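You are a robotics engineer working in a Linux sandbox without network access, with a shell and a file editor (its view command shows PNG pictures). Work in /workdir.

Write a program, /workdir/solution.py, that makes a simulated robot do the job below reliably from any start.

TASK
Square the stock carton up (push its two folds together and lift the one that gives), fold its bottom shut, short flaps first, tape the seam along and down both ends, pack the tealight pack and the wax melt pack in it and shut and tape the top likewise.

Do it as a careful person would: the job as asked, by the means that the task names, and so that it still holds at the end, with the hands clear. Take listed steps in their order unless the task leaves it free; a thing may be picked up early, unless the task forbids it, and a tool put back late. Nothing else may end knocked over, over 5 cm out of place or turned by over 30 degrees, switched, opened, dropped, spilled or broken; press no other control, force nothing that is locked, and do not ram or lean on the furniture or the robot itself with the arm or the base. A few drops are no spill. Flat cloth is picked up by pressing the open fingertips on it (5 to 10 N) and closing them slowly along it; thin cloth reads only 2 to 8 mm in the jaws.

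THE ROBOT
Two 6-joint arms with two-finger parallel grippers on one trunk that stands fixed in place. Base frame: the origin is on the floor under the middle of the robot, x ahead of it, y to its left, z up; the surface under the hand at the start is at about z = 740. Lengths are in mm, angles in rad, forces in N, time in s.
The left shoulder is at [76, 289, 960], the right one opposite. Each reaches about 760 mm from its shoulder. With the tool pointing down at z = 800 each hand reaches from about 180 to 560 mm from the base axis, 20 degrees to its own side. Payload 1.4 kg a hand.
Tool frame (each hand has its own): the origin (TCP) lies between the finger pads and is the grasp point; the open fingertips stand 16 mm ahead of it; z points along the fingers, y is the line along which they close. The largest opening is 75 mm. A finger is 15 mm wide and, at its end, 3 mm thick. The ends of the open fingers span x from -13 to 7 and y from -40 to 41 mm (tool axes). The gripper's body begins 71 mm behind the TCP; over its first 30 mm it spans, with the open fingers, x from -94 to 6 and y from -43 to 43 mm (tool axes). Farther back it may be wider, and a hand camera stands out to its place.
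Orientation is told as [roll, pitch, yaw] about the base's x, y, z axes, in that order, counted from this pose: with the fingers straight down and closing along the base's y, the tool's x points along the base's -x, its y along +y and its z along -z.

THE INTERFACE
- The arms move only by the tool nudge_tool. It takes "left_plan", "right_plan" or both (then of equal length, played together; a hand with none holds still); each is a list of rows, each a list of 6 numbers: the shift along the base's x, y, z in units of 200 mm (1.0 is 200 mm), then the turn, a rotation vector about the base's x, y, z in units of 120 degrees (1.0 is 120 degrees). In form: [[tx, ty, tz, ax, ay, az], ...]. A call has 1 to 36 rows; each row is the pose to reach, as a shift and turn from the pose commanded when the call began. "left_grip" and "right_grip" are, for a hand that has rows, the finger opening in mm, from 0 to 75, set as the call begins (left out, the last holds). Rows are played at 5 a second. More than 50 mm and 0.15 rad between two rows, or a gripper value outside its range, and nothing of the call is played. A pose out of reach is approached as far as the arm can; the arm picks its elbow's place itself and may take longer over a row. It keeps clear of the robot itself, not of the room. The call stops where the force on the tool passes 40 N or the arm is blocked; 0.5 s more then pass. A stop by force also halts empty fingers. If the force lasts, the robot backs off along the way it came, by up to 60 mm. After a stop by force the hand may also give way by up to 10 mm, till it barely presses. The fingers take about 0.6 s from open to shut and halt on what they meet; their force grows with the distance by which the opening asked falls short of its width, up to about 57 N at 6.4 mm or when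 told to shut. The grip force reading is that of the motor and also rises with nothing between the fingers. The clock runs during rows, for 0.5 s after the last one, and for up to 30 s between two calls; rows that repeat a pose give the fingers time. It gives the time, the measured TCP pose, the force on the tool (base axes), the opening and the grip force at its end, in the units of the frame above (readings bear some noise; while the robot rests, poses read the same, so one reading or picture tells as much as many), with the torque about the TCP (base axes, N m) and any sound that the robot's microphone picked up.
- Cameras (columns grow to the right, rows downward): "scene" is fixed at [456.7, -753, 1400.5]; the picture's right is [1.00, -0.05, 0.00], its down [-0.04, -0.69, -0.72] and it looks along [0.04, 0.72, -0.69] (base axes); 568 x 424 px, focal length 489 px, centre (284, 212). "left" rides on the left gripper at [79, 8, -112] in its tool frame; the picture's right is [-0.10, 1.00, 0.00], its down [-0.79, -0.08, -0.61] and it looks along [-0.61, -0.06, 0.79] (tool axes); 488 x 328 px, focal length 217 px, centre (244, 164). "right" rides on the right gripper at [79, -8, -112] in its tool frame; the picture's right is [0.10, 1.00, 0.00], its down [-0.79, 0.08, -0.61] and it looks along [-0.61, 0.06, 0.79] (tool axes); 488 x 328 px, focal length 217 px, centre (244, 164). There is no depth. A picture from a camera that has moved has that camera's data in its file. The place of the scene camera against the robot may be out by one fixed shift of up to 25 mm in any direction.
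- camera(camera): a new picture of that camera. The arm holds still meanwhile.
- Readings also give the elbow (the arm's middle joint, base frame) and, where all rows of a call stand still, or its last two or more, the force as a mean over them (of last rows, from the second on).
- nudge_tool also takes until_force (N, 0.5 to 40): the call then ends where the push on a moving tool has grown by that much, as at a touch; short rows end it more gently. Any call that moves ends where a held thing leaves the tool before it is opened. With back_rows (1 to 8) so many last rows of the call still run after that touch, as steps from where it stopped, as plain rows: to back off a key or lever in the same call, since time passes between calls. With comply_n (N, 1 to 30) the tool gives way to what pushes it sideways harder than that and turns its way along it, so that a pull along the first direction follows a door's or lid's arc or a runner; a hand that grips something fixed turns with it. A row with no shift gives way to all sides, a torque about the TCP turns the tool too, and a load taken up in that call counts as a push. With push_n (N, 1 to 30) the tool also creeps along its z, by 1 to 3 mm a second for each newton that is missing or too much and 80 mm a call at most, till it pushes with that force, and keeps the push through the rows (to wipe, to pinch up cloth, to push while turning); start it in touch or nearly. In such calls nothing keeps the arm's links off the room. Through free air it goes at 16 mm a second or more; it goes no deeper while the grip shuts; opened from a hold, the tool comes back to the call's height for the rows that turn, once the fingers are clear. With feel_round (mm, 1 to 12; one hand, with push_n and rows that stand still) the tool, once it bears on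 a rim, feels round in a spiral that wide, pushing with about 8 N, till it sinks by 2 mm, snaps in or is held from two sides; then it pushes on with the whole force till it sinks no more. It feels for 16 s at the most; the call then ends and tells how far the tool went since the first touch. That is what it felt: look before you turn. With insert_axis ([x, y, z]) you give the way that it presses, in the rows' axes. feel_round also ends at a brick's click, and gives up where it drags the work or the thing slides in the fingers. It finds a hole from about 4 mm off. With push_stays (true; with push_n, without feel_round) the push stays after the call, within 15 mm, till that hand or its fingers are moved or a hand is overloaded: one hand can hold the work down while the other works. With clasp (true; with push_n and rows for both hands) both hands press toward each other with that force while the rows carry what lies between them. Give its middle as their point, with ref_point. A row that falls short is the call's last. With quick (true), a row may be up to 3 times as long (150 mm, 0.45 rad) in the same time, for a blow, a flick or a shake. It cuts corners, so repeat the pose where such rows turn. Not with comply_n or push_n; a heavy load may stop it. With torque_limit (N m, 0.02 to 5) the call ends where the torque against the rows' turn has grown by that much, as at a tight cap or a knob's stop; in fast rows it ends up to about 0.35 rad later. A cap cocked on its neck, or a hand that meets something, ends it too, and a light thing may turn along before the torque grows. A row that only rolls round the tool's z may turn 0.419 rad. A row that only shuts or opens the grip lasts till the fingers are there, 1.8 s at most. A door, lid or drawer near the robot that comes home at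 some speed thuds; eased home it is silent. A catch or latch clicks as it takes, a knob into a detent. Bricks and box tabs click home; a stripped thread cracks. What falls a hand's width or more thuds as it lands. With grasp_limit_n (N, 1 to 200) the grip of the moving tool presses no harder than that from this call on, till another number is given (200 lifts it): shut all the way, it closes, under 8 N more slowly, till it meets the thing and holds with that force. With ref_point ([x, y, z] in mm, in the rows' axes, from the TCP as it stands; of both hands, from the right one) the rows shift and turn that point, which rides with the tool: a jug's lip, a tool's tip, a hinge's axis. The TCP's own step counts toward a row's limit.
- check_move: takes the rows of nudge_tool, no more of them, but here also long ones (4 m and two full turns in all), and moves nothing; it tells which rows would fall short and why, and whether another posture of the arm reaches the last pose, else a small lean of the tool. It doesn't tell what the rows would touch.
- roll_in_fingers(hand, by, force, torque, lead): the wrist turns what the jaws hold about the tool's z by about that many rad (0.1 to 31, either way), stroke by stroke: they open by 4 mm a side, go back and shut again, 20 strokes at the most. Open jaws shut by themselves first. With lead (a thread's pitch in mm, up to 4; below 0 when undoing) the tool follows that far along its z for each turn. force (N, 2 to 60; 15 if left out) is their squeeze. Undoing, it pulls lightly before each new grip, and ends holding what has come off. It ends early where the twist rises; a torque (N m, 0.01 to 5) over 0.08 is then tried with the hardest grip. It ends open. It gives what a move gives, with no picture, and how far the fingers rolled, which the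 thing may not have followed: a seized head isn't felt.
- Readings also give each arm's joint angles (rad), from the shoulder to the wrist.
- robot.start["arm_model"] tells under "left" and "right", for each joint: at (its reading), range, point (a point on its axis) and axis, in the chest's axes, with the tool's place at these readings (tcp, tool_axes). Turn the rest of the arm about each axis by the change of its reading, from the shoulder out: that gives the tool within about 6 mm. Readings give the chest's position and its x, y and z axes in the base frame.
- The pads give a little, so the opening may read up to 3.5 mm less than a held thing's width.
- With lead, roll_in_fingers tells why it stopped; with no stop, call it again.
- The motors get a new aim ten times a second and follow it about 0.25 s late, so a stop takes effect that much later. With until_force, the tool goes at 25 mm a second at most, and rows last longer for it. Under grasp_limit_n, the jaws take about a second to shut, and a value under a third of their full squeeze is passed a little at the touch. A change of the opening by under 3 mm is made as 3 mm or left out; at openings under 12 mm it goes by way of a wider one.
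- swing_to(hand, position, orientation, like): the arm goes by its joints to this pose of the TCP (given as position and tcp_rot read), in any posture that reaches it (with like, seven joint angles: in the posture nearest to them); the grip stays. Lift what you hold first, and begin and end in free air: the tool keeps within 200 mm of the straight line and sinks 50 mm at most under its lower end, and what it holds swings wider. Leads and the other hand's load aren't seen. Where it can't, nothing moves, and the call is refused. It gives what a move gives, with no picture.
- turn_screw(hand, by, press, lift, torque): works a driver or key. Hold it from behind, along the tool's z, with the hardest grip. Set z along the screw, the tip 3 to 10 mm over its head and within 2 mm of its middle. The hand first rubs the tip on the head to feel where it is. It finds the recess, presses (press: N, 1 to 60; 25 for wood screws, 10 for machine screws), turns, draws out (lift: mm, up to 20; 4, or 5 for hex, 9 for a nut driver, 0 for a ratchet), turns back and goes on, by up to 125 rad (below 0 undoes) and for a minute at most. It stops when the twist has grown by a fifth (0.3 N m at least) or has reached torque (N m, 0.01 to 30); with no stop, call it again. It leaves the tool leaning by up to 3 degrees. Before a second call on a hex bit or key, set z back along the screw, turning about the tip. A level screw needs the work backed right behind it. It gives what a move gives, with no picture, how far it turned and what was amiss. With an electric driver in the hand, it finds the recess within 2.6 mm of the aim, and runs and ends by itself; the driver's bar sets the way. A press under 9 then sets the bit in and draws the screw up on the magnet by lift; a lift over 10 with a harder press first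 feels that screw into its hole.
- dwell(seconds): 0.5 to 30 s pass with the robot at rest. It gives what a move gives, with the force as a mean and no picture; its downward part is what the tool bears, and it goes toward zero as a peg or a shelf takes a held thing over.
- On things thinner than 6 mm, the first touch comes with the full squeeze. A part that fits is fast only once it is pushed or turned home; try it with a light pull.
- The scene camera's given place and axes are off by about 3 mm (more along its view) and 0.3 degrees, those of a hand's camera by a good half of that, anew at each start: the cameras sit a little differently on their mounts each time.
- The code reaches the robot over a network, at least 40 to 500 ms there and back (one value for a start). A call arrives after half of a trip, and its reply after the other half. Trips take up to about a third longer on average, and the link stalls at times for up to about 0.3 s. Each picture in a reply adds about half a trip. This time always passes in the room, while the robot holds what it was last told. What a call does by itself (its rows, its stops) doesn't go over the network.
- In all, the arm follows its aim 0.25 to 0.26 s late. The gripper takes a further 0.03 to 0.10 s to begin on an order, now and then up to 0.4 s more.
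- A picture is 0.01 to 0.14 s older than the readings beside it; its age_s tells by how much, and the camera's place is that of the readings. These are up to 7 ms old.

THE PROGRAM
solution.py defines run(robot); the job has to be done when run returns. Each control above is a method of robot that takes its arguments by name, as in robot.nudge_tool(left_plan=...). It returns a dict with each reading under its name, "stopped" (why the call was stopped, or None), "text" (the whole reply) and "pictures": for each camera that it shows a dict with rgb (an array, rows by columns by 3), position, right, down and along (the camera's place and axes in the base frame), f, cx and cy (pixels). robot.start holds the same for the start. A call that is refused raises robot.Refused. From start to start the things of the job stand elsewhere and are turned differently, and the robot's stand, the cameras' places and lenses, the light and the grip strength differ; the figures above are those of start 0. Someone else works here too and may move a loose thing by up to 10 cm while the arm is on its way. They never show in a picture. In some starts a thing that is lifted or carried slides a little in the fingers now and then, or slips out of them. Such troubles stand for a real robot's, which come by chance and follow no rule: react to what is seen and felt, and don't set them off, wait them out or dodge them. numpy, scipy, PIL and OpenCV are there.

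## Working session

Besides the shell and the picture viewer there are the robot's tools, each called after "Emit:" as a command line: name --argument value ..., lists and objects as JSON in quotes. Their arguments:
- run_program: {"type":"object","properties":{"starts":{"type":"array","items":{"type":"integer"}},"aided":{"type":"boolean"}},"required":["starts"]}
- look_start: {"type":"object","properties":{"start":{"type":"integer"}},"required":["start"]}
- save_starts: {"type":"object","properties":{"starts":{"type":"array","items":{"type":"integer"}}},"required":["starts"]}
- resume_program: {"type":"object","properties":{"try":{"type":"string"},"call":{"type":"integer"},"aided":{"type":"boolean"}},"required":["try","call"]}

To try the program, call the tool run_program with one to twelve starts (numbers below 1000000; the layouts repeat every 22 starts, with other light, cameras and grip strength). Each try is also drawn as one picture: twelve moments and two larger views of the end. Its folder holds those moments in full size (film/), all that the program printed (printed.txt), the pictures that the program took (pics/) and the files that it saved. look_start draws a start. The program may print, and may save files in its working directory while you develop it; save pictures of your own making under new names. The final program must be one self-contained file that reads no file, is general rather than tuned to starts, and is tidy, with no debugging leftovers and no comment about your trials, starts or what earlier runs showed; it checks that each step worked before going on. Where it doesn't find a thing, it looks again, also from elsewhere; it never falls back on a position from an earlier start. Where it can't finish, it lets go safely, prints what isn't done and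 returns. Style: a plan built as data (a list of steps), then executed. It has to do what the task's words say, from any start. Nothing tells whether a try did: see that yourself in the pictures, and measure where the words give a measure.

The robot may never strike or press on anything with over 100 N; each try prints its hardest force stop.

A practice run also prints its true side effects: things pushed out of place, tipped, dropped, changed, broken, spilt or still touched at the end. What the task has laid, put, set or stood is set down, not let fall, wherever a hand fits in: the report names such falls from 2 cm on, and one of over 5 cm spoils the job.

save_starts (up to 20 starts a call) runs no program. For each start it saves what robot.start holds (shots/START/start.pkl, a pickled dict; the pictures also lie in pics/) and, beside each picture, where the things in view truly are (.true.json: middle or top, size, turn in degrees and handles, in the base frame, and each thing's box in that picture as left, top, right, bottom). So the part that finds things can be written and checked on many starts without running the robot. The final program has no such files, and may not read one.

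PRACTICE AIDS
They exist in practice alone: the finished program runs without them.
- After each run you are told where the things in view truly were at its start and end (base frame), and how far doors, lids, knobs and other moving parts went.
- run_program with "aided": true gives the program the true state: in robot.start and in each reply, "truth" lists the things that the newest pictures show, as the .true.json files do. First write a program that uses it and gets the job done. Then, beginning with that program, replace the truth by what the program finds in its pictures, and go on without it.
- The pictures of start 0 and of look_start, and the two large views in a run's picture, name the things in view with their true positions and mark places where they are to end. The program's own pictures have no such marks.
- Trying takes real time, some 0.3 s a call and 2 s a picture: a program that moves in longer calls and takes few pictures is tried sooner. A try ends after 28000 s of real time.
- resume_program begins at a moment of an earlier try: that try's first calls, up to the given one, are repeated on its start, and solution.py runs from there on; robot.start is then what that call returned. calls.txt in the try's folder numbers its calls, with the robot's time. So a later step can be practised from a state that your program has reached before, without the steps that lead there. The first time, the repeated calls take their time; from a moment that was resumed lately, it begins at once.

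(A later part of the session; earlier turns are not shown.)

```bash
cd /workdir && cat src/a_geo.py src/d_arms.py
```

```text
"""Squares up a flat carton, shuts and tapes its bottom, packs it, and shuts and tapes its top.

Lengths are in mm, forces in N and angles in degrees, joint angles apart. A pose is (position, axes).
"""
import itertools
import re

import cv2
import numpy as np
from scipy.spatial.transform import Rotation

X, Y, Z = np.eye(3)
LEFT, RIGHT = HANDS = ("left", "right")
SIDE = {LEFT: 1, RIGHT: -1}
TABLE = 740.0


# ---------------------------------------------------------------- geometry

def vec(*values):
    return np.array(values, float)


def norm(v):
    return float(np.linalg.norm(v))


def unit(v):
    return v / norm(v)


def level(v):
    return v * vec(1, 1, 0)


def sin(a):
    return np.sin(np.radians(a))


def cos(a):
    return np.cos(np.radians(a))


def wrap(a, period=360):
    return (a + period / 2) % period - period / 2


def heading(v):
    return np.degrees(np.arctan2(v[1], v[0]))


def spin(w):
    """Rotation matrix of a rotation vector in rad."""
    return cv2.Rodrigues(np.asarray(w, float))[0]


def rotvec(R):
    return Rotation.from_matrix(R).as_rotvec()


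def rot(axis, angle):
    return spin(unit(axis) * np.radians(angle))


def tool(z, x):
    """Tool axes with the fingers along z and the camera's side toward x."""
    z = unit(z)
    x = unit(x - z * (z @ x))
    return np.column_stack([x, np.cross(z, x), z])


def tip_at(point, R, across=0.0):
    """Pose that puts a fingertip, so far off the tool's axis, at a point."""
    return point - R @ vec(0, across, 16), R


def moved(pose, shift):
    return pose[0] + shift, pose[1]


def swung(pose, pivot, R):
    return pivot + R @ (pose[0] - pivot), R @ pose[1]


def between(a, b, t):
    return a[0] + (b[0] - a[0]) * t, spin(rotvec(b[1] @ a[1].T) * t) @ a[1]


# ---------------------------------------------------------------- the arms

DOWN = np.diag([-1.0, 1.0, -1.0])
BASE = {LEFT: vec(60, 300, 960), RIGHT: vec(60, -300, 960)}
LIMITS = np.array([[-2.583, 3.019], [-1.536, 2.059], [0.035, 3.054],
                   [-1.536, 1.536], [0.035, 3.107], [-2.059, 2.059]])
SHOULDER, UPPER_ARM, FOREARM, ELBOW_BEND, WRIST = 20.0, 264.0, 252.2, 0.2403, 73.9
WRIST_TO_TCP = vec(44.2, 0, 166.4)
STIFFNESS = vec(80, 80, 80, 10, 10, 10)  # N m per rad


def chain(hand, q):
    """Tool pose at these joint angles, and a point and the axis of each joint."""
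    g = -SIDE[hand]
    A = spin(Z * g * q[0])
    shoulder = BASE[hand] + A @ X * SHOULDER
    elbow = shoulder + A @ spin(Y * q[1]) @ Z * UPPER_ARM
    pitch = elbow + A @ spin(Y * (q[1] + q[2] - ELBOW_BEND)) @ Z * FOREARM
    B = A @ spin(Y * (q[1] + q[2] + q[3]))
    wrist = pitch + B @ Z * WRIST
    R = B @ spin(X * g * (q[4] - np.pi / 2)) @ spin(Z * g * q[5])
    points = np.array([BASE[hand], shoulder, elbow, pitch, wrist, wrist])
    axes = np.array([g * Z, A[:, 1], A[:, 1], A[:, 1], g * B[:, 0], g * R[:, 2]])
    return (wrist + R @ WRIST_TO_TCP, R), points, axes


def forward(hand, q):
    return chain(hand, q)[0]


def inverse(hand, pose):
    """Joint angles for a pose, and the room left to the limits (below 0: out of reach)."""
    g = -SIDE[hand]
    wrist = pose[0] - pose[1] @ WRIST_TO_TCP - BASE[hand]
    azimuth = np.arctan2(wrist[1], wrist[0])
    R = spin(-Z * azimuth) @ pose[1]
    yaw = np.arcsin(np.clip(-R[1, 2], -1, 1))
    pitch = (np.arctan2(R[0, 2], R[2, 2]) + 1) % (2 * np.pi) - 1
    rest = (spin(Y * pitch) @ spin(X * yaw)).T @ R
    r = np.hypot(wrist[0], wrist[1]) - SHOULDER - WRIST * np.sin(pitch)
    z = wrist[2] - WRIST * np.cos(pitch)
    span = np.hypot(r, z)
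    bend = np.arccos(np.clip((span ** 2 - UPPER_ARM ** 2 - FOREARM ** 2) / (2 * UPPER_ARM * FOREARM), -1, 1))
    lift = np.arctan2(r, z) - np.arctan2(FOREARM * np.sin(bend), UPPER_ARM + FOREARM * np.cos(bend))
    q = vec(g * azimuth, lift, bend + ELBOW_BEND, pitch - lift - bend - ELBOW_BEND,
            np.pi / 2 + g * yaw, g * np.arctan2(rest[1, 0], rest[0, 0]))
    return q, min((q - LIMITS[:, 0]).min(), (LIMITS[:, 1] - q).min(), (UPPER_ARM + FOREARM - span) / 100)


def room(hand, *poses):
    return min(inverse(hand, pose)[1] for pose in poses)


def first_in_reach(hand, poses, margin=0.06):
    return next((pose for pose in poses if room(hand, pose) > margin), None)


def joint_torques(hand, q, force, at=None):
    """Torques in N m that a force at a point (the TCP if none is given) puts on the joints."""
    pose, points, axes = chain(hand, q)
    return np.cross(axes, (pose[0] if at is None else at) - points) @ force / 1000


def weight_levers(hand, q):
    """How far, in m, the hand's middle stands out from each joint's axis."""
    p, R = forward(hand, q)
    return joint_torques(hand, q, Z, p - 90 * R[:, 2])


def pushing(hand, pose, force, at=None, weight=0.0, weight_at=None):
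    """The aim at which the soft joints, held at pose, give this force and bear this weight."""
    q = inverse(hand, pose)[0]
    torques = joint_torques(hand, q, force, at) + joint_torques(hand, q, weight * Z, weight_at)
    return forward(hand, q + torques / STIFFNESS)


def within_reach(hand, pose, margin=0.08):
    """The pose, leant away from the arm's base about the fingertips as far as the reach needs."""
    tip = pose[0] + 16 * pose[1][:, 2]
    axis = np.cross(tip - BASE[hand], Z)
    return first_in_reach(hand, (swung(pose, tip, rot(axis, angle)) for angle in range(0, 42, 2)), margin) or pose


def leaning(hand, along, inward, outward):
    """Tool axes: fingers down and closing along a line, tipped toward the other hand and away from the robot."""
    away = np.cross(along, Z)
    return rot(away, -SIDE[hand] * inward) @ tool(away * sin(outward) - Z * cos(outward), -away)


def watching(hand, target, offset, roll=0.0):
    """Pose whose camera, at target + offset, has the target in the clear part of its picture."""
    R = rot(np.cross(offset, Z), 24) @ tool(-offset, level(offset))
    R = rot(offset, roll) @ R
    return within_reach(hand, (target + offset - R @ vec(79, 0, -112), R))


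# ---------------------------------------------------------------- moving

FRICTION = vec(4.7, 1.0, 7.9, 6.4, 8.1, 6.8)   # mrad by which each joint trails its aim,
LOAD_FRICTION = vec(0, 30, 12.6, 46, 7, 0)     # and more for each m of lever
SAG = vec(0, -1.3, 12.4, -13.5, 0, 0)
MOST_ROWS, LONGEST_ROW, WIDEST_ROW = 36, 48.0, 0.14


class Trouble(Exception):
    """Something is not as the step needs it."""


def require(condition, complaint):
    if not condition:
        raise Trouble(complaint)


def each(make, *args, **options):
    return {hand: make(hand, *args, **options) for hand in HANDS}


def gap_between(a, b, step, turn):
    """How many rows of this length (mm) and turn (rad) lie between two poses."""
    return max(norm(a[0] - b[0]) / step, norm(rotvec(a[1] @ b[1].T)) / turn)


def filled(keys, step, turn):
    """Rows through these keys, each a pose for every hand that moves; the first key is left out."""
    rows = []
    for a, b in zip(keys, keys[1:]):
        n = max(1, int(np.ceil(max(gap_between(a[hand], b[hand], step, turn) for hand in a))))
        rows += [{hand: between(a[hand], b[hand], k / n) for hand in a} for k in range(1, n + 1)]
    return rows


class Arms:
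    """Moves the hands to true poses, making up for the joints' offsets and friction."""

    def __init__(self, robot):
        self.robot, self.reply, self.heard = robot, robot.start, ""
        self.calibration = {hand: np.zeros(9) for hand in HANDS}
        self.slack = {hand: np.zeros(6) for hand in HANDS}
        self.sent, self.aim = each(self.reading), each(self.reading)
        self.adrift, self.asked = set(HANDS), dict.fromkeys(HANDS, 75.0)

    def reading(self, hand):
        turn = Rotation.from_euler("xyz", self.reply[f"{hand}_tcp_rot"])
        return vec(*self.reply[f"{hand}_position"]), turn.as_matrix() @ DOWN

    def pose(self, hand):
        return forward(hand, inverse(hand, self.reading(hand))[0] + np.radians(self.calibration[hand][:6]))

    def tip(self, hand):
        p, R = self.pose(hand)
        return p + 16 * R[:, 2]

    def opening(self, hand):
        return self.reply[f"{hand}_grip_width"]

    def squeeze(self, hand):
        return self.reply[f"{hand}_grip_force"]

    def holds(self, hand):
        return self.asked[hand] == 0 and self.opening(hand) > 1 and self.squeeze(hand) > 5

    def order(self, hand, pose):
        """What to ask of the arm so that it comes from its last aim to this one."""
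        q = inverse(hand, pose)[0]
        self.slack[hand] = np.clip(self.slack[hand] + (q - inverse(hand, self.aim[hand])[0]) / 0.012, -1, 1)
        self.aim[hand] = pose
        levers = weight_levers(hand, q)
        q += (self.slack[hand] * (FRICTION + LOAD_FRICTION * abs(levers)) + SAG * levers) / 1000
        q = np.clip(q - np.radians(self.calibration[hand][:6]), LIMITS[:, 0] + 0.01, LIMITS[:, 1] - 0.01)
        q[2] = max(q[2], ELBOW_BEND + 0.1)
        return forward(hand, q)

    def go(self, paths, step=30, turn=0.10, grip=None, hold=0, may_slip=False, **options):
        """Moves hands straight through a pose or a list of poses each, in step with each other.

        It is trouble if they are stopped or, unless it may slip, lose what they hold.
        """
        paths = {hand: path if isinstance(path, list) else [path] for hand, path in paths.items()}
        keys = [{hand: path[min(k, len(path) - 1)] for hand, path in paths.items()}
                for k in range(max(map(len, paths.values())))]
        rows = filled([{hand: self.aim[hand] for hand in paths}] + keys, step, turn) + keys[-1:] * hold
        orders = [{hand: self.order(hand, pose) for hand, pose in row.items()} for row in rows]
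        if grip is not None:
            self.asked.update(grip if isinstance(grip, dict) else dict.fromkeys(paths, grip))
            options.update({f"{hand}_grip": float(self.asked[hand]) for hand in paths})
        holding = [hand for hand in HANDS if self.holds(hand) and grip is None and not may_slip]
        while orders:
            orders = filled([{hand: self.sent[hand] for hand in paths}] + orders, LONGEST_ROW, WIDEST_ROW)
            stop = self.play(orders[:MOST_ROWS], options)
            require(not stop or "left the tool" in stop and not any(hand + " hand" in stop for hand in holding), stop)
            stopped_in = re.search(r"row (\d+)", stop or "")
            orders = orders[int(stopped_in[1]) - 1 if stopped_in else MOST_ROWS:]
        self.aim.update(rows[-1])

    def play(self, orders, options):
        """One call of the robot; gives why it stopped, if it did."""
        plans = {f"{hand}_plan": [[*map(float, (row[hand][0] - p) / 200),
                                   *map(float, np.degrees(rotvec(row[hand][1] @ R.T)) / 120)] for row in orders]
                 for hand, (p, R) in self.sent.items() if hand in orders[0]}
        self.reply = self.robot.nudge_tool(**plans, **options)
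        self.heard += " ".join(line for line in self.reply["text"].splitlines() if line.startswith("heard"))
        self.sent.update(orders[-1])
        stop = self.reply["stopped"] or ("a pose was out of reach" if "out of reach" in self.reply["text"] else None)
        if stop:
            for hand in HANDS if self.reply["stopped"] else orders[0]:
                self.sent[hand], self.aim[hand] = self.reading(hand), self.pose(hand)
            self.adrift.update(HANDS)
        return stop

    def travel(self, paths, **options):
        """Like go, but on the curves that the joints make from pose to pose."""
        def curve(hand, path):
            qs = [inverse(hand, pose)[0] for pose in [self.aim[hand]] + (path if isinstance(path, list) else [path])]
            return [forward(hand, a + (b - a) * k / pieces) for a, b in zip(qs, qs[1:]) for k in range(1, pieces + 1)]

        pieces = 5
        self.go({hand: curve(hand, path) for hand, path in paths.items()}, **{"step": 40, "turn": 0.12, **options})

    def grip(self, hands, opening, force=200, hold=3):
        self.go({hand: self.aim[hand] for hand in hands}, grip=opening, hold=hold, grasp_limit_n=force)

    def wait(self, seconds):
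        self.reply = self.robot.dwell(seconds=seconds)

    def settle(self, hand, pose):
        """Takes out what is left between a hand in free air and a pose."""
        for _ in range(2):
            p, R = self.pose(hand)
            require(norm(pose[0] - p) < 14, "something is in the fingers' way")
            if norm(pose[0] - p) > 2.5:
                self.go({hand: (self.aim[hand][0] + pose[0] - p, pose[1] @ R.T @ self.aim[hand][1])}, hold=1)

    def regain(self):
        """After a stop, the pose from which rows count is only roughly known; in free air this fixes it anew."""
        for hand in sorted(self.adrift):
            p, R = self.sent[hand]
            self.reply = self.robot.swing_to(hand=hand, position=p.tolist(), like=self.reply[f"{hand}_joint angles"],
                                             orientation=Rotation.from_matrix(R @ DOWN).as_euler("xyz").tolist())
        self.adrift.clear()

    def look(self, *hands):
        return [View(hand, self.robot.camera(camera=hand)["pictures"][hand], self.reading(hand), self.opening(hand),
                     self.calibration[hand]) for hand in hands]
```

```bash
cd /workdir && cat src/b_see.py src/c_things.py
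```

```text
# ---------------------------------------------------------------- seeing

HIDDEN, DARK, PALE, FLOOR, CARD, ORANGE, YELLOW, TEAL, BLUE = range(9)
CORNERS = np.array(list(itertools.product((-1, 1), repeat=3)), float)
FINGER = [(5, 16, 3), (-7, 16, 3), (-92, -65, 26), (-92, -78, 26), (7, -78, 26)]  # x, z, thickness
CALIBRATION_SPREAD = np.tile([0.7, 0.5, 0.6, 1.5, 2.0, 2.5, 2.0, 2.0, 2.0], 2)   # joints, then the camera's mount
GOOD_FIT = 0.7


def block(centre, a, b, c):
    """Corners of a block with these half edges."""
    return centre + CORNERS @ np.array([a, b, c])


def chroma(rgb):
    """Log ratios red to green and green to blue, and the brightness, all against the table's white."""
    image = cv2.GaussianBlur(rgb, (0, 0), 0.8) + 4
    red, green, blue = np.log(image).transpose(2, 0, 1)
    a, b, light = red - green, green - blue, image[..., 1]
    white = (abs(a - 0.04) < 0.07) & (abs(b - 0.06) < 0.08) & (light > 0.6 * np.percentile(light, 98))
    if white.sum() < 1000:
        return a - 0.04, b - 0.06, light / 200
    return a - np.median(a[white]), b - np.median(b[white]), light / np.percentile(light[white], 70)


def colour_classes(a, b, light):
    classes = np.full(a.shape, DARK, np.uint8)
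    classes[(abs(a) < 0.15) & (abs(b) < 0.17) & (light > 0.42)] = PALE
    classes[(a > 0.2) & (b < 0.8 * a)] = FLOOR
    classes[(a > 0.08) & (b > 0.15) & (b >= 0.8 * a)] = CARD
    classes[(a > 0.33) & (b > 0.55)] = ORANGE
    classes[(a > 0.05) & (b > 0.6) & (b > 2.7 * a)] = YELLOW
    classes[(a < -0.25) & (abs(b) < 0.17)] = TEAL
    classes[(a < -0.15) & (b < -0.17)] = BLUE
    return classes


class View:
    """A hand camera's picture, sorted into colour classes, and where it was taken from."""

    def __init__(self, hand, picture, read_pose, opening, calibration):
        self.hand, self.rgb = hand, np.asarray(picture["rgb"], np.float32)
        self.focal, self.middle = picture["f"], vec(picture["cx"], picture["cy"]) - 0.5
        self.joints = inverse(hand, read_pose)[0]
        self.mount = read_pose[1].T @ (vec(*picture["position"]) - read_pose[0])
        self.mount_axes = read_pose[1].T @ np.column_stack([picture["right"], picture["down"], picture["along"]])
        self.place(calibration)
        self.redness, yellowness, self.light = chroma(self.rgb)
        self.classes = colour_classes(self.redness, yellowness, self.light)
        own = [np.array([(x, s * (opening / 2 + k * t), z) for x, z, t in FINGER for k in (0, 1)]) for s in (-1, 1)]
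        own.append(block(vec(-44, 0, -86), 50 * X, 43 * Y, 15 * Z))
        fingers = cv2.dilate(self.outline([part @ self.pose[1].T + self.pose[0] for part in own]), np.ones((5, 5)))
        self.classes[(fingers > 0) & (self.classes <= PALE)] = HIDDEN

    def place(self, calibration):
        """Sets the camera's place from the arm's joint offsets (degrees) and the shift of its mount."""
        self.pose, points, axes = chain(self.hand, self.joints + np.radians(calibration[:6]))
        p, R = self.pose
        self.centre, self.axes, self.wrist = p + R @ (self.mount + calibration[6:]), R @ self.mount_axes, points[-1]
        levers = np.block([[axes.T, np.zeros((3, 3))], [np.radians(np.cross(axes, self.wrist - points)).T, R]])
        self.levers = np.hstack([levers * (self.hand == hand) for hand in HANDS])

    def project(self, points, error=None):
        """Pixels of points; error is the camera's turn about the wrist (degrees) and its shift."""
        if error is not None:
            points = (points - self.wrist - error[3:]) @ spin(np.radians(error[:3])) + self.wrist
        local = (points - self.centre) @ self.axes
        return self.middle + self.focal * local[..., :2] / np.maximum(local[..., 2:], 5)

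    def outline(self, parts, error=None):
        mask = np.zeros(self.rgb.shape[:2], np.uint8)
        for part in parts:
            hull = cv2.convexHull(np.round(self.project(part, error) * 8).astype(np.int32))
            cv2.fillConvexPoly(mask, hull, 1, shift=3)
        return mask

    @staticmethod
    def sample(image, pixels, how=cv2.INTER_NEAREST):
        return cv2.remap(image, pixels.astype(np.float32), None, how, borderValue=0)

    def evidence(self, own, ground):
        """1 where a pixel has a thing's colour, -1 where it has that of the ground, else 0."""
        return np.isin(self.classes, own).astype(np.float32) - np.isin(self.classes, ground)

    def match_edges(self, own, ground, parts, error, reach):
        """Pairs points on the outline of convex parts with the nearest edge between their colours and the ground.

        Gives the points (as two corners and a share), their normals, the edges' pixels and how many points show.
        """
        corners = self.project(np.vstack(parts), error)
        pairs, share, start = [], [], 0
        for part in parts:
            hull = start + cv2.convexHull(corners[start:start + len(part)].astype(np.float32), returnPoints=False)[:, 0]
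            for pair in zip(hull, np.roll(hull, -1)):
                n = min(round(norm(corners[pair[1]] - corners[pair[0]]) / 5), 80)
                pairs += [pair] * n
                share += [(k + 0.5) / n for k in range(n)]
            start += len(part)
        pairs, share = np.array(pairs or [(0, 1)]), np.array(share or [0.5])[:, None]
        sides = corners[pairs[:, 1]] - corners[pairs[:, 0]]
        points = corners[pairs[:, 0]] + share * sides
        normals = sides[:, ::-1] * vec(1, -1) / (np.linalg.norm(sides, axis=1, keepdims=True) + 1e-9)

        def across(image, middles, steps, how=cv2.INTER_NEAREST):
            return self.sample(image, middles[:, None] + normals[:, None] * steps[:, None], how)

        outer = ~across(self.outline(parts, error), points, vec(2, 4)).any(1)
        shows = outer & (across(self.classes, points, vec(-3, 3)) > DARK).all(1)
        classes = across(self.classes, points, np.arange(-reach - 4, reach + 5))
        inside, outside, n = np.isin(classes, own), np.isin(classes, ground), 2 * reach + 1
        score = sum(inside[:, k:k + n] * 1.0 + outside[:, 8 - k:8 - k + n] for k in range(4))
        best = np.argmax(score - 1.5 * abs(np.arange(n) - reach) / reach, 1)
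        found = outer & (score[np.arange(len(best)), best] >= 6)
        rough = points + normals * (best - reach)[:, None]
        profile = across(self.rgb, rough, np.arange(-3, 4), cv2.INTER_LINEAR)
        contrast = profile[:, :1] - profile[:, -1:]
        mix = ((profile - profile[:, -1:]) * contrast).sum(2) / ((contrast ** 2).sum(2) + 1)
        edges = rough + normals * (np.clip(mix, 0, 1).sum(1, keepdims=True) - 3.5)
        return pairs[found], share[found], normals[found], edges[found], (shows | found).sum()


def fit(views, model, guess, spread, calibrate=False, reaches=(24, 16, 10, 6, 4, 4)):
    """Fits model(values) -> [(own colours, ground colours, convex parts)] to the outlines in the views.

    Gives the values, followed by corrections to the arms' calibration if asked for,
    and the share of the outline that agrees with the pictures.
    """
    n = len(guess)
    spread = np.r_[spread, CALIBRATION_SPREAD if calibrate else []]
    m = len(spread)
    spread = np.r_[spread, np.tile(np.repeat([0.5, 1.5], 3), len(views))]
    prior = np.r_[guess, np.zeros(len(spread) - n)]

    def error(x, k):
        return x[m + 6 * k:m + 6 * k + 6] + (views[k].levers @ x[n:m] if calibrate else 0)

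    def misfit(x):
        corners = [np.vstack(group[2]) for group in model(x[:n])]
        out = []
        for k, index, (pairs, share, normals, edges, _) in matches:
            ends = views[k].project(corners[index], error(x, k))[pairs]
            out.append(((ends[:, 0] * (1 - share) + ends[:, 1] * share - edges) * normals).sum(1))
        return np.concatenate(out)

    x = prior
    for reach in reaches:
        matches = [(k, index, view.match_edges(*group, error(x, k), reach))
                   for k, view in enumerate(views) for index, group in enumerate(model(x[:n]))]
        r = misfit(x)
        slopes = np.column_stack([(misfit(x + 0.01 * change) - r) / 0.01 for change in np.diag(spread)])
        step, scale = np.zeros(len(x)), reach / 4
        for _ in range(6):
            weighted = slopes.T / (1 + ((r + slopes @ step) / scale) ** 2) / (2 * scale) ** 2
            step = -np.linalg.solve(weighted @ slopes + np.eye(len(x)), weighted @ r + (x - prior) / spread)
        x = x + step * spread
    return x[:m], (abs(misfit(x)) < 2).sum() / max(sum(match[2][-1] for match in matches), 15)


def search(views, model, rest, period, pitch):
    """The few likeliest values [x, y, yaw, *rest] of a model, anywhere on the table."""
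    places = np.array([(x, y, 0) for x in np.arange(220, 860, pitch) for y in np.arange(-780, 560, pitch)], float)
    images = [[view.evidence(*group[:2]) for view in views] for group in model(np.r_[0, 0, 0, rest])]
    best = []
    for yaw in np.arange(-period / 2, period / 2, 15):
        score = np.zeros(len(places))
        for (_, _, parts), evidence in zip(model(np.r_[0, 0, yaw, rest]), images):
            points = np.vstack([0.75 * part + 0.25 * part.mean(0) for part in parts])
            points = places[:, None] + points[::1 + 2 * (len(points) > 40)]
            score += sum(view.sample(image, view.project(points)).mean(1) for view, image in zip(views, evidence))
        best.append((score.max(), np.r_[places[score.argmax(), :2], yaw, rest]))
    return [values for _, values in sorted(best, key=lambda entry: -entry[0])[:4]]


def locate(views, model, guess, spread, period=180, pitch=20, calibrate=False):
    """Fits a model near the guess (x is None: no guess), or wherever it fits best; gives values and agreement."""
    fits = [] if guess[0] is None else [fit(views, model, guess, spread, calibrate)]
    if not fits or fits[0][1] < 0.8:
        fits += [fit(views, model, start, spread, calibrate) for start in search(views, model, guess[3:], period, pitch)]
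    return max(fits, key=lambda result: result[1] + 0.12 * (result is fits[0]))


# ---------------------------------------------------------------- the things

GROUND = (PALE, FLOOR)
CARD_THICK, FLAP = 3.5, 80.0
HALF_LONG, HALF_WIDE = 110.0, 80.0     # inside
SHORT_HINGE, LONG_HINGE = 47.0, 51.0   # from the carton's middle
OPEN, SHUT = (0, 0, 0, 0), (90, 90, 90, 90)
FLAT = 88.0                            # the skew of the flat carton


def carton_parts(skew, upper, lower):
    """Walls and flaps with x along the carton, y across it and z toward the upper flaps.

    Flap angles count inward from open, in the order +x, -x, +y, -y.
    """
    wide, out, t = vec(sin(skew), cos(skew), 0), vec(cos(skew), -sin(skew), 0), CARD_THICK / 2
    walls = [(s * HALF_LONG * X, s * out, HALF_WIDE * wide, SHORT_HINGE) for s in (1, -1)]
    walls += [(s * HALF_WIDE * wide, s * Y, HALF_LONG * X, LONG_HINGE) for s in (1, -1)]
    parts = []
    for (inner, outward, along, hinge), *angles in zip(walls, upper, lower):
        parts.append(block(inner + t * outward, along, t * outward, hinge * Z))
        for end, angle in zip((Z, -Z), angles):
            a, b = cos(angle) * end - sin(angle) * outward, sin(angle) * end + cos(angle) * outward
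            parts.append(block(inner + hinge * end + FLAP / 2 * a + t * b, 0.985 * along, FLAP / 2 * a, t * b))
    return parts


class Carton:
    """The carton on the table, standing or lying with its upper flaps toward the robot.

    At yaw 0 it runs from right to left; its upper flaps then come as left, right, near, far.
    """

    def __init__(self, values, standing, lower):
        self.values, self.standing, self.lower = np.array(values, float), standing, lower
        self.yaw, self.skew, self.flaps = self.values[2], self.values[3], self.values[4:]
        self.along = rot(Z, self.yaw) @ Y
        self.away = np.cross(self.along, Z)
        up = Z if standing else -self.away
        axes = np.column_stack([self.along, np.cross(up, self.along), up])
        parts = np.array(carton_parts(self.skew, self.flaps, lower)) @ axes.T
        base = parts if standing else parts[::3]
        self.centre = vec(*self.values[:2], TABLE - base[..., 2].min())
        self.parts = list(parts + self.centre)
        self.top = self.centre + (LONG_HINGE + CARD_THICK) * Z

    def model(self, values):
        return [((CARD, ORANGE), GROUND, Carton(values, self.standing, self.lower).parts)]

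    def changed(self, place=None, yaw=None, skew=None, flaps=None, standing=None, lower=None):
        """The carton as it should be after a step."""
        def pick(new, old):
            return old if new is None else new
        values = np.r_[pick(place, self.centre)[:2], pick(yaw, self.yaw), pick(skew, self.skew), pick(flaps, self.flaps)]
        return Carton(values, pick(standing, self.standing), pick(lower, self.lower))


def read_flaps(views, carton):
    """The upper flaps' angles that best fill the carton's outline; flaps that don't show keep theirs."""
    evidence = [view.evidence((CARD, ORANGE), GROUND) for view in views]
    flaps = carton.flaps.copy()

    def score(index, angle):
        parts = carton.changed(flaps=np.where(np.arange(4) == index, angle, flaps)).parts
        return sum(image[view.outline(parts) > 0].sum() for view, image in zip(views, evidence))

    for index in (2, 3, 0, 1):
        flaps[index] = max([flaps[index], *range(-15, 91, 15)],
                           key=lambda angle: score(index, angle) - 6 * abs(angle - carton.flaps[index]))
    return flaps


def find_carton(views, expected):
    """The carton as the views show it, and how well it agrees with them."""
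    spread = vec(30, 30, 15, 1 if expected.skew > 80 else 8, *[8 if expected.standing else 1] * 4)
    values, agreement = locate(views, expected.model, expected.values, spread)
    if expected.standing:
        values[4:] = read_flaps(views, Carton(values, True, expected.lower))
        values, agreement = fit(views, expected.model, values, spread, reaches=(12, 8, 4, 4))
    return Carton(values, expected.standing, expected.lower), agreement


def slot_darkness(views, carton):
    """How dark the flat carton is where the slots of its upper layer lie if it is the way round that it is given."""
    spots = np.array([[carton.centre + (30 + a) * carton.along + f * carton.away + 4 * Z for a in np.arange(-8, 9.0)]
                      for f in (-115, -100, -85, -70, 70, 85, 100, 115)])
    dips = []
    for view in views:
        pixels = view.project(spots)
        light, classes = view.sample(view.light, pixels, cv2.INTER_LINEAR), view.sample(view.classes, pixels)
        dips += [1 - row.min() / row.max() for row, kinds in zip(light, classes) if kinds[0] == kinds[-1] == CARD]
    return np.mean(dips or [0])


def find_table_edge(views):
    """How far ahead of the robot the table's near edge lies."""
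    xs = np.arange(170, 520, 4.0)
    spots = np.array([[(x, y, TABLE) for y in np.arange(-450, 450, 10.0)] for x in xs])
    classes = np.hstack([view.sample(view.classes, view.project(spots)) for view in views])
    balance = (classes == FLOOR).sum(1) - (classes == PALE).sum(1).astype(float)
    return xs[np.argmax(np.cumsum(balance))]


def tape_on(views, spots, sideways, facing):
    """Which of these spots, on a face of the carton, are redder than the card to both sides of them."""
    samples = spots[:, None] + sideways * vec(-52, -9, 9, 52)[:, None]
    taped = np.zeros(len(spots), bool)
    for view in views:
        if unit(view.centre - spots.mean(0)) @ facing > 0.15:
            red = view.sample(view.redness, view.project(samples))
            taped |= red[:, 1:3].min(1) > np.maximum(red[:, ::3].max(1), 0.1) + 0.03
    return taped


def tape_cover(views, carton):
    """The taped share of the seam and of the stretch down each end."""
    seam = carton.top + np.linspace(-100, 100, 21)[:, None] * carton.along
    shares = [tape_on(views, seam, carton.away, Z).mean()]
    for side in (1, -1):
        end = carton.top + side * (HALF_LONG + CARD_THICK) * carton.along - np.linspace(12, 40, 8)[:, None] * Z
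        shares.append(tape_on(views, end, carton.away, side * carton.along).mean())
    return shares


class Pack:
    """A pack by its colour and size, lying at values = (x, y, heading of its length)."""

    def __init__(self, name, colour, size):
        self.name, self.colour, self.size = name, colour, vec(*size)
        self.values, self.floor = [None] * 3, TABLE

    @property
    def centre(self):
        return vec(*self.values[:2], self.floor + self.size[2] / 2)

    @property
    def axis(self):
        return rot(Z, self.values[2]) @ X

    def model(self, values):
        body = block(vec(*values[:2], self.floor + self.size[2] / 2), *(rot(Z, values[2]) * self.size / 2).T)
        return [((self.colour,), (PALE, FLOOR, CARD), [body])]

    def find(self, views):
        """Looks for it as it lay, and then tipped over."""
        for _ in range(2):
            values, agreement = locate(views, self.model, self.values, vec(30, 30, 30), pitch=15)
            if agreement > 0.55:
                self.values = values
                return True
            self.tip_over()
        return False

    def tip_over(self):
        self.size = self.size[[0, 2, 1]]

    def distance(self, point):
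        """How far a point lies from the pack, seen from above."""
        offset = point - self.centre
        beyond = abs(vec(offset @ self.axis, offset @ np.cross(Z, self.axis))) - self.size[:2] / 2
        return norm(np.maximum(beyond, 0))


# The tape gun lies on its side: x runs from the handle to the roller, z across the tape.
GUN_MIDDLE, GUN_WEIGHT, HANDLE_WIDTH = TABLE + 29, 3.9, 20.0
ROLLER, ROLLER_RADIUS = vec(141.5, -50.5, 0), 12.0
GUN_GRIP, GUN_MASS = vec(-55, -17, -7), vec(15, -17, -7)
RING = np.array([(cos(a), sin(a), 0) for a in range(0, 360, 18)])
ROLL = np.vstack([vec(37, 9.5, z) + 53 * RING for z in (-26, 24.5)])
CORE = vec(37, 9.5, 24) + 37 * RING
HANDLE = block(vec(-87, -17.5, 0), 65 * X, 9.5 * Y, 15 * Z)


def gun_lying(values):
    return vec(*values[:2], GUN_MIDDLE), rot(Z, values[2])


def slipped(gun, slip):
    """The gun after it has slid along its x and z and sagged about the fingers."""
    p, R = gun
    return swung((p + R @ vec(slip[0], 0, slip[1]), R), p + R @ GUN_GRIP, rot(R[:, 1], slip[2]))


def gun_model(values):
    return gun_parts(gun_lying(values))


def gun_parts(gun):
    p, R = gun
    return [((BLUE,), GROUND, [HANDLE @ R.T + p]), ((BLUE,), (ORANGE, CARD), [CORE @ R.T + p]),
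            ((ORANGE, CARD), GROUND, [ROLL @ R.T + p])]
```

```bash
cd /workdir && cat src/e_poses.py src/h_tape.py src/i_plan.py; tail -12 src/f_job.py; head -28 src/g_carton.py
```

```text
# ---------------------------------------------------------------- where the hands go

END_WALL = HALF_LONG + CARD_THICK
SIDE_WALL = HALF_WIDE + CARD_THICK
TOP_WALL = LONG_HINGE + CARD_THICK
FLAP_REACH = LONG_HINGE + FLAP


def raised(pose, height):
    return moved(pose, height * Z)


def resting(hand):
    return vec(330, 300 * SIDE[hand], 1010), leaning(hand, Y, 0, 20)


def lookout(hand, target, offset):
    """A pose from which to watch a target; the offset is that of the left hand."""
    return watching(hand, target, vec(*offset[:3]) * vec(1, SIDE[hand], 1), SIDE[hand] * offset[3])


def pressing(hand, point, force=0.0):
    """Shut fingertips on something that lies flat."""
    out = unit(level(point - BASE[hand]))
    pose = within_reach(hand, tip_at(point, tool(out * sin(22) - Z * cos(22), -out)), 0.15)
    return pushing(hand, pose, -force * Z)


def on_flap(carton, outward, angle, radius, gap):
    """A point off the outer face of the standing carton's upper flap on that side, and the face's normal."""
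    is_long = abs(outward @ carton.away) > 0.5
    hinge = HALF_WIDE * outward + LONG_HINGE * Z if is_long else HALF_LONG * outward + SHORT_HINGE * Z
    normal, run = cos(angle) * outward + sin(angle) * Z, cos(angle) * Z - sin(angle) * outward
    return carton.centre + hinge + radius * run + (CARD_THICK + gap) * normal, normal


def at_short_flap(hand, carton, angle, force=0.0, gap=0.0, opening=75, radius=None, inward=None):
    """The open hand's inner finger on the short flap of its side; the other finger stays outside the wall."""
    angles = (20, 45, 70, 90, 120, 160)
    radius = radius or np.interp(angle, angles, (66, 63, 58, 55, 55, 48))
    inward = inward or np.interp(angle, angles, (35, 28, 22, 20, 18, 10))
    point, normal = on_flap(carton, SIDE[hand] * carton.along, angle, radius, gap)
    pose = tip_at(point - 10 * carton.away, leaning(hand, carton.along, inward, 22), -SIDE[hand] * opening / 2)
    return pushing(hand, pose, -force * normal)


def at_long_flap(hand, carton, angle, radius, force=0.0, gap=0.0):
    """Shut fingertips on a long flap of the turned carton: the left hand's is the far one."""
    point, normal = on_flap(carton, SIDE[hand] * carton.away, angle, radius, gap)
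    R = leaning(hand, carton.away, 40, 40 if hand == LEFT else 10)
    return pushing(hand, within_reach(hand, tip_at(point - 6 * carton.along, R)), -force * normal)


def at_far_corner(carton, angle, back=0.0):
    """The right hand, from beyond the carton's end, on both faces of the far long flap."""
    hinge = carton.centre + HALF_WIDE * carton.away + LONG_HINGE * Z
    z = carton.along * sin(68) - Z * cos(68)
    p = hinge + CARD_THICK / 2 * carton.away - 88 * carton.along + 58 * Z - back * z
    return swung((p, tool(z, -Z)), hinge, rot(carton.along, -angle))


def clasping(hand, middle, yaw, force=0.0, gap=0.0, outward=22.0, lift=0.0):
    """Shut fingertips on the carton's end walls, to both sides of a point."""
    along = rot(Z, yaw) @ Y
    R = leaning(hand, along, 32, outward + (0.65 if hand == RIGHT else -0.5) * yaw) @ rot(Z, 0.4 * yaw * (hand == LEFT))
    pose = tip_at(middle + SIDE[hand] * (END_WALL + 2 + gap) * along, R)
    return pushing(hand, pose, lift * Z - SIDE[hand] * force * along)


def over_seam(carton, along, height, force=0.0, push=0.0):
    """The open left hand astride the seam, a finger on each long flap."""
    pose = tip_at(carton.top + along * carton.along + height * Z, tool(-Z - carton.along, carton.along))
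    return pushing(LEFT, pose, push * carton.along - force * Z)


def beside_seam(carton, along, height, force=0.0, push=0.0, aside=58):
    """The shut left hand on the far long flap, clear of the gun's way."""
    toward = -carton.along * cos(54) - carton.away * sin(54)
    R = tool(toward * sin(62) - Z * cos(62), -Z) @ rot(Z, -85)
    pose = tip_at(carton.top + along * carton.along + aside * carton.away + height * Z, R)
    return pushing(LEFT, pose, push * carton.along - force * (Z + 0.1 * carton.away))


def holding_pack(point, axis, lean):
    """The hand across a pack, its camera toward axis and its fingers leaning away from that."""
    return point, tool(-Z * cos(lean) - axis * sin(lean), axis)


def reaching(point, toward):
    """The left hand low over the table, leaning as far out as it must to get to a point; or None."""
    return first_in_reach(LEFT, [holding_pack(point - short * toward, -toward, lean)
                                 for short in (0, 5, 10) for lean in (40, 46, 52)])


def raking(point, turn):
    """The left hand's shut fingers laid flat, facing left (turn 1) or right (-1) and, as far as they can, back; or None."""
    out = unit(level(point - BASE[LEFT]))

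    def rake(short, slant):
        ahead = rot(Z, turn * slant) @ out
        return tip_at(point - short * out, tool(ahead * sin(64) - Z * cos(64), turn * np.cross(Z, ahead)))

    return first_in_reach(LEFT, [rake(short, slant) for short in range(0, 40, 5) for slant in range(45, 14, -2)])


def pack_grasp(pack, height, shift=0.0):
    """The most upright grasp of a pack that the left arm reaches, as (point, axis, lean), or None."""
    for lean, ahead in [(0, 0), (10, 0), (20, 0), (30, 0), (30, 12), (38, 12)]:
        for axis in sorted((pack.axis, -pack.axis), key=lambda axis: axis @ (pack.centre - BASE[LEFT])):
            point = level(pack.centre + (ahead + shift) * axis) + height * Z
            pose = holding_pack(point, axis, lean)
            if room(LEFT, pose, raised(pose, 60)) > 0.1:
                return point, axis, lean
    return None


def holding_gun(gun, lean=0):
    """The hand on the gun's handle: leaning, to shift it, or upright with the camera over the roll, to tape."""
    p, R = gun
    return p + R @ GUN_GRIP, tool(sin(lean) * R[:, 0] - cos(lean) * R[:, 2], R[:, 0] * (-1 if lean else 1))


def bearing_gun(gun, lean=0, force=np.zeros(3)):
    """The aim that holds the gun there and presses its roller on with a force."""
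    p, R = gun
    return pushing(RIGHT, holding_gun(gun, lean), force, p + R @ ROLLER, GUN_WEIGHT, p + R @ GUN_MASS)


def gun_standing(roller, along, lean):
    """The gun on its roller, its handle up and leaning the way that it travels."""
    x, y = -cos(lean) * Z - sin(lean) * along, sin(lean) * Z - cos(lean) * along
    R = np.column_stack([x, y, np.cross(x, y)])
    return roller - R @ ROLLER, R


def gun_in_hand(pose, lean=0):
    grip = holding_gun((np.zeros(3), np.eye(3)), lean)
    R = pose[1] @ grip[1].T
    return pose[0] - R @ grip[0], R

    # ------------------------------------------------------------ taping

    def hold_down(self):
        arms, carton = self.arms, self.carton
        arms.travel({LEFT: over_seam(carton, 70, 100)}, grip=75)
        self.confirm_carton(LEFT)
        arms.go({LEFT: [over_seam(carton, 70, 50), over_seam(carton, 70, 22, 3)]}, step=15)
        require(arms.tip(LEFT)[2] > carton.top[2] + 14 or min(carton.flaps[2:]) > 65, "the long flaps don't carry the fingers")
        arms.go({LEFT: over_seam(carton, 70, 0, HOLD_DOWN)}, step=8, hold=2, grip=45)
        require(arms.tip(LEFT)[2] < carton.top[2] + 14, "the flaps don't go down")

    def draw_tape(self):
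        """Rolls one strip up the right end, along the seam and down the left end, and cuts it there.

        The left hand keeps the flaps down and the carton in its place.
        """
        arms, carton = self.arms, self.carton
        axes = np.column_stack([carton.along, carton.away, Z])
        origin, trim = carton.top.copy(), np.zeros(3)
        wall, deck, leg = END_WALL + ROLLER_RADIUS, ROLLER_RADIUS, -54
        in_air, on_top, on_wall = vec(1, 1, 1), vec(1, 0, 0), vec(0, 0, 1)

        def aim(along, height, lean, push=0.0, press=0.0):
            gun = gun_standing(origin + axes @ (vec(along, 0, height) + trim), carton.along, lean)
            return bearing_gun(slipped(gun, -self.slip), 0, axes @ vec(push, 0, -press))

        def roll(free, *stops, step=10, left=None):
            """Takes the roller through the stops and trims what it then lacks in the free directions."""
            arms.go({RIGHT: [aim(*stop) for stop in stops], **({LEFT: left} if left else {})}, step=step, turn=0.08)
            p, R = slipped(gun_in_hand(arms.pose(RIGHT)), self.slip)
            at = axes.T @ (p + R @ ROLLER - origin)
            trim[:] += 0.6 * np.clip(vec(stops[-1][0], 0, stops[-1][1]) - at, -10, 10) * free
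            return at

        def along_top(*places):
            return [roll(on_top, (along, deck, np.interp(along, (-100, -25, 100), (0, 10, 52)), 0, TOP_PRESS))
                    for along in places][-1]

        def along_end(side, lean, *heights):
            """Rolls along an end wall, and once more with more force where the tape isn't heard to run."""
            for start, stop in zip(heights, heights[1:]):
                arms.heard = ""
                roll(on_wall, (side * wall, stop, lean, -side * WALL_PRESS))
                if "rip" not in arms.heard:
                    roll(on_wall, *[(side * wall, height, lean, -side * MOST_WALL_PRESS) for height in (start, stop)])

        roll(in_air, (-150, 0, -8), step=25)
        roll(in_air, (-142, leg, -8), step=15)
        at = roll(on_wall, (-wall, leg, -8), (-wall, leg, -8, WALL_PRESS),
                  left=[arms.aim[LEFT], over_seam(carton, 70, 0, HOLD_DOWN, -5)])
        require(abs(at[0] + wall) < 38, "the roller doesn't meet the carton's end")
        origin += (at[0] + wall - 4) * carton.along
        along_end(-1, -8, leg, -32)
        roll(on_wall, (-wall, -10, -8, WALL_PRESS))
        roll(0, (-wall, -8, -8, 1), (-wall, 10, -8), (-116, 21, -5), (-103, 19, -2), left=over_seam(carton, 70, 0, HOLD_DOWN))
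        at = along_top(-100)
        require(abs(at[2] - deck) < 16, "the roller doesn't get on top")
        origin[2] += at[2] - deck + 2
        along_top(-75, -50, -25)

        arms.go({LEFT: [over_seam(carton, 70, 0, 3), over_seam(carton, 85, 28)]}, step=15)
        arms.go({LEFT: [beside_seam(carton, 60, 50, aside=80), beside_seam(carton, 32, 25)]}, grip=0)
        arms.go({LEFT: beside_seam(carton, 32, 0, 3)}, step=10, hold=1)
        arms.go({LEFT: beside_seam(carton, 32, 0, HOLD_DOWN)}, step=10)
        origin += 6 * carton.along
        along_top(0, 28, 55, 80)
        for _ in range(3):
            along_top(100)
            roll(0, (104, deck, 53, 0, 2), (118, 11, 54), (130, 0, 55), (131, -20, 55))
            at = roll(on_wall, (wall - 3, -20, 55), (wall, -22, 55, -WALL_PRESS),
                      left=[arms.aim[LEFT], beside_seam(carton, 32, 0, HOLD_DOWN, 4)])
            if at[2] < -4:
                break
            origin += 10 * carton.along - 4 * Z
            trim[2] = 0
        else:
            raise Trouble("the roller doesn't get round the corner")
        along_end(1, 55, -22, -38, leg)
        arms.heard = ""
        for lean in (46, 39, 32, 25):
            roll(on_wall, (wall, leg, lean, -4.5))
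            if "snap" in arms.heard:
                break
        roll(0, (wall + 8, leg, lean), (155, leg, lean), (168, -20, 25), (168, 45, 12),
             left=beside_seam(carton, 32, 0, HOLD_DOWN), step=15)
        arms.go({LEFT: [beside_seam(carton, 32, 0, 2), beside_seam(carton, 32, 40), beside_seam(carton, 85, 80, aside=110)]},
                step=15)

    def seal(self, x, y, yaw):
        """Tapes the carton, turned so that both arms reach along its seam, and looks the strip over."""
        self.ready_gun()
        if min(self.carton.flaps[2:]) < FOLDED:
            self.fold_long_flaps(x, y, yaw)
        self.turn_to(x, y, yaw)
        require(min(self.carton.flaps[2:]) > FOLDED, "the long flaps stand open")
        self.hold_down()
        self.take_gun(0)
        arms, carton, lay_gun = self.arms, self.carton, self.set_down
        start = bearing_gun(gun_standing(carton.top - 170 * carton.along + 70 * Z, carton.along, -5))

        def carry_back():
            p, R = gun_in_hand(arms.pose(RIGHT))
            roller = p + R @ ROLLER - carton.top
            p = p + np.copysign(40, roller @ carton.along) * carton.along * (roller[2] < 0)
            arms.go({RIGHT: [bearing_gun((p + up * Z, R)) for up in (0, max(0, 70 - roller[2]))]}, step=15)
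            arms.travel({RIGHT: start}, step=25, turn=0.1)
            self.set_down = lay_gun
            lay_gun()

        arms.travel({RIGHT: start}, step=25, turn=0.1)
        self.set_down = carry_back
        self.see_slip(0)
        self.draw_tape()
        carry_back()
        self.see_carton(carton.changed(flaps=SHUT))
        self.turn_to(x, y, 0)
        cover = tape_cover(self.see_carton(), self.carton)
        require(min(cover) > 0.7, "the tape doesn't cover the seam and both ends")

    # ------------------------------------------------------------ leaving off

    def back_off(self):
        """Sets down what is held, lets go of the carton and draws the hands back."""
        arms = self.arms
        holding = [hand for hand in HANDS if self.set_down and arms.holds(hand) and arms.opening(hand) > 12]
        trouble = holding and self.attempt(self.set_down)
        for hand in set(HANDS) - set(holding):
            p, R = arms.pose(hand)
            arms.go({hand: (p, R)}, grip=min(75, arms.opening(hand) + 15), hold=2, grasp_limit_n=200)
            arms.go({hand: [within_reach(hand, (p - 50 * R[:, 2] + up * Z, R)) for up in (10, 70)]}, step=20)
        require(not trouble, trouble)
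        self.set_down = None

    def clear_hands(self):
        self.arms.travel(each(resting))


PLAN = [
    ("find the things", Job.survey),
    ("set the packs aside", Job.set_packs_aside),
    ("slide the flat carton into place", Job.slide_flat),
    ("lay the tape gun ready", Job.ready_gun),
    ("square the carton up", Job.square_up),
    ("stand it bottom up", Job.stand_up, 460, -60),
    ("fold the bottom's short flaps", Job.fold_bottom_short_flaps),
    ("fold the bottom's long flaps", Job.fold_long_flaps, *BOTTOM_PLACE),
    ("tape the bottom", Job.seal, *BOTTOM_PLACE),
    ("lay the carton on its side", Job.lay_down),
    ("stand it on its bottom", Job.stand_up, *PACKING_PLACE),
    ("spread the top's short flaps", Job.spread_short_flaps),
    ("pack the tealight pack", Job.put_in, "tealight", 31),
    ("pack the wax melt pack", Job.put_in, "wax melt", -29),
    ("fold the top's short flaps", Job.fold_top_short_flaps),
    ("fold the top's long flaps", Job.fold_long_flaps, *TOP_PLACE),
    ("tape the top", Job.seal, *TOP_PLACE),
    ("put the tape gun back", Job.return_gun),
]
ATTEMPTS = 3


def carry_out(job, name, step, *arguments):
    """Tries a step till it has worked, and after each failure sees how things stand; tells whether it did."""
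    for _ in range(ATTEMPTS):
        trouble = job.attempt(step, job, *arguments)
        if trouble is None:
            return True
        print(f"Could not {name}: {trouble}")
        if all(job.attempt(job.back_off) for _ in range(ATTEMPTS)):
            return False
        if job.carton is not None:
            job.attempt(job.see_carton)
    job.attempt(job.return_gun)
    return False


def run(robot):
    job = Job(robot)
    for index, entry in enumerate(PLAN):
        if not carry_out(job, *entry):
            print("Not done:", "; ".join(name for name, *_ in PLAN[index:]))
            break
    if job.set_down is None:
        job.attempt(job.clear_hands)
            if self.gun_home is None:
                self.gun_home = self.gun
            self.lay_gun(place, lean)
            require(off() < 35, "the tape gun is not where it was laid")

    def ready_gun(self):
        """Turns the gun so that the hand can take it the way round that taping needs."""
        self.shift_gun(vec(max(420, self.edge + 80), -500, 50))

    def return_gun(self):
        if self.gun_home is not None:
            self.shift_gun(self.gun_home)

    # ------------------------------------------------------------ squaring up and turning

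    def slide_flat(self):
        """Slides the flat carton under two fingertips until it lies straight before the robot."""
        for _ in range(6):
            self.see_carton()
            centre, yaw, goal = level(self.carton.centre) + TABLE * Z, wrap(self.carton.yaw), FLAT_PLACE.copy()
            if abs(yaw) < 5 and norm(centre - goal) < 22:
                return
            turn = -np.clip(yaw, -50, 50)
            if abs(yaw) > 50:
                goal[0] = min(goal[0], self.edge + 245)
            lead = np.clip(0.4 * (goal - centre)[1], 0, 60) * (abs(yaw) < 45) * self.carton.along

            def tip(hand, share, height, force=0.0):
                offset = rot(Z, turn * share) @ (lead + rot(Z, -turn / 2) @ (100 * SIDE[hand] * Y))
                return pressing(hand, centre + (goal - centre) * share + offset + height * Z, force)

            self.arms.travel(each(tip, 0, 80), grip=0)
            self.confirm_carton()
            self.arms.go(each(lambda hand: [tip(hand, 0, 25), tip(hand, 0, 9, 7)]), step=15, hold=1)
            self.arms.go(each(lambda hand: [tip(hand, share, 9, 7) for share in np.linspace(0.2, 1.05, 5)]), step=15, hold=1)
            self.arms.go(each(lambda hand: [tip(hand, 1, 25), tip(hand, 1, 130)]))
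            self.carton = self.carton.changed(place=goal, yaw=yaw + turn)
        raise Trouble("the carton doesn't slide into place")

    def square_up(self):
```

View /workdir/runs/066_start8/film.png

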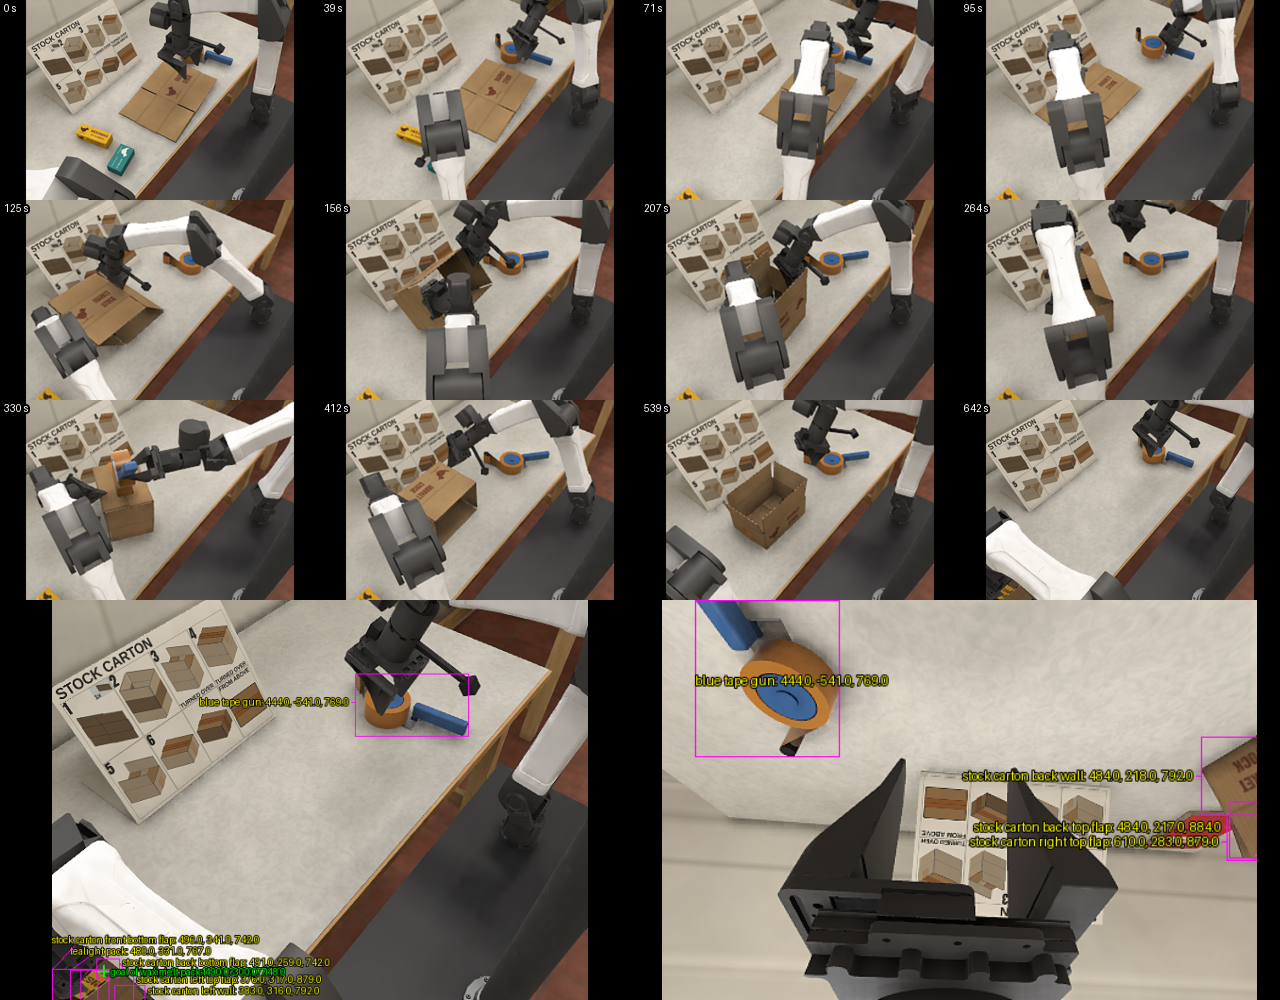

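```bash
cd /workdir && ls runs/066_start8/pics | head -60; cat sh.py; python3 sh.py 066_start8 '15,16,17,18' 2 1.3
```

```text
289_right.json
289_right.png
292_left.json
292_left.png
294_left.json
294_left.png
307_left.json
307_left.png
308_right.json
308_right.png
311_left.json
311_left.png
313_left.json
313_left.png
314_right.json
314_right.png
322_left.json
322_left.png
323_right.json
323_right.png
325_left.json
325_left.png
334_left.json
334_left.png
336_left.json
336_left.png
337_right.json
337_right.png
344_left.json
344_left.png
345_right.json
345_right.png
347_left.json
347_left.png
353_left.json
353_left.png
361_left.json
361_left.png
362_right.json
362_right.png
365_left.json
365_left.png
368_left.json
368_left.png
370_left.json
370_left.png
372_left.json
372_left.png
378_left.json
378_left.png
379_right.json
379_right.png
381_right.json
381_right.png
387_right.json
387_right.png
391_right.json
391_right.png
import sys
from cal import *
L=logged(sys.argv[1]); ims=[]
for k in eval('np.r_['+sys.argv[2]+']'):
    e=L[k]; v=view_of(e); im=draw(v,true_groups([t for x in L if x['call']>=e['call']-1 and x['call']<=e['call']+1 for t in x['truth'] or []])) if 'n' not in sys.argv[5:] else v.rgb.astype(np.uint8)
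    cv2.putText(im,f"{k} {e['cam'][0]} {e['where']}",(4,14),0,0.5,(255,0,255),1); ims.append(im)
    if 'c' in sys.argv[5:]: ims.append(PAL[v.classes])
sheet(ims,cols=int(sys.argv[3]),s=float(sys.argv[4]))
```

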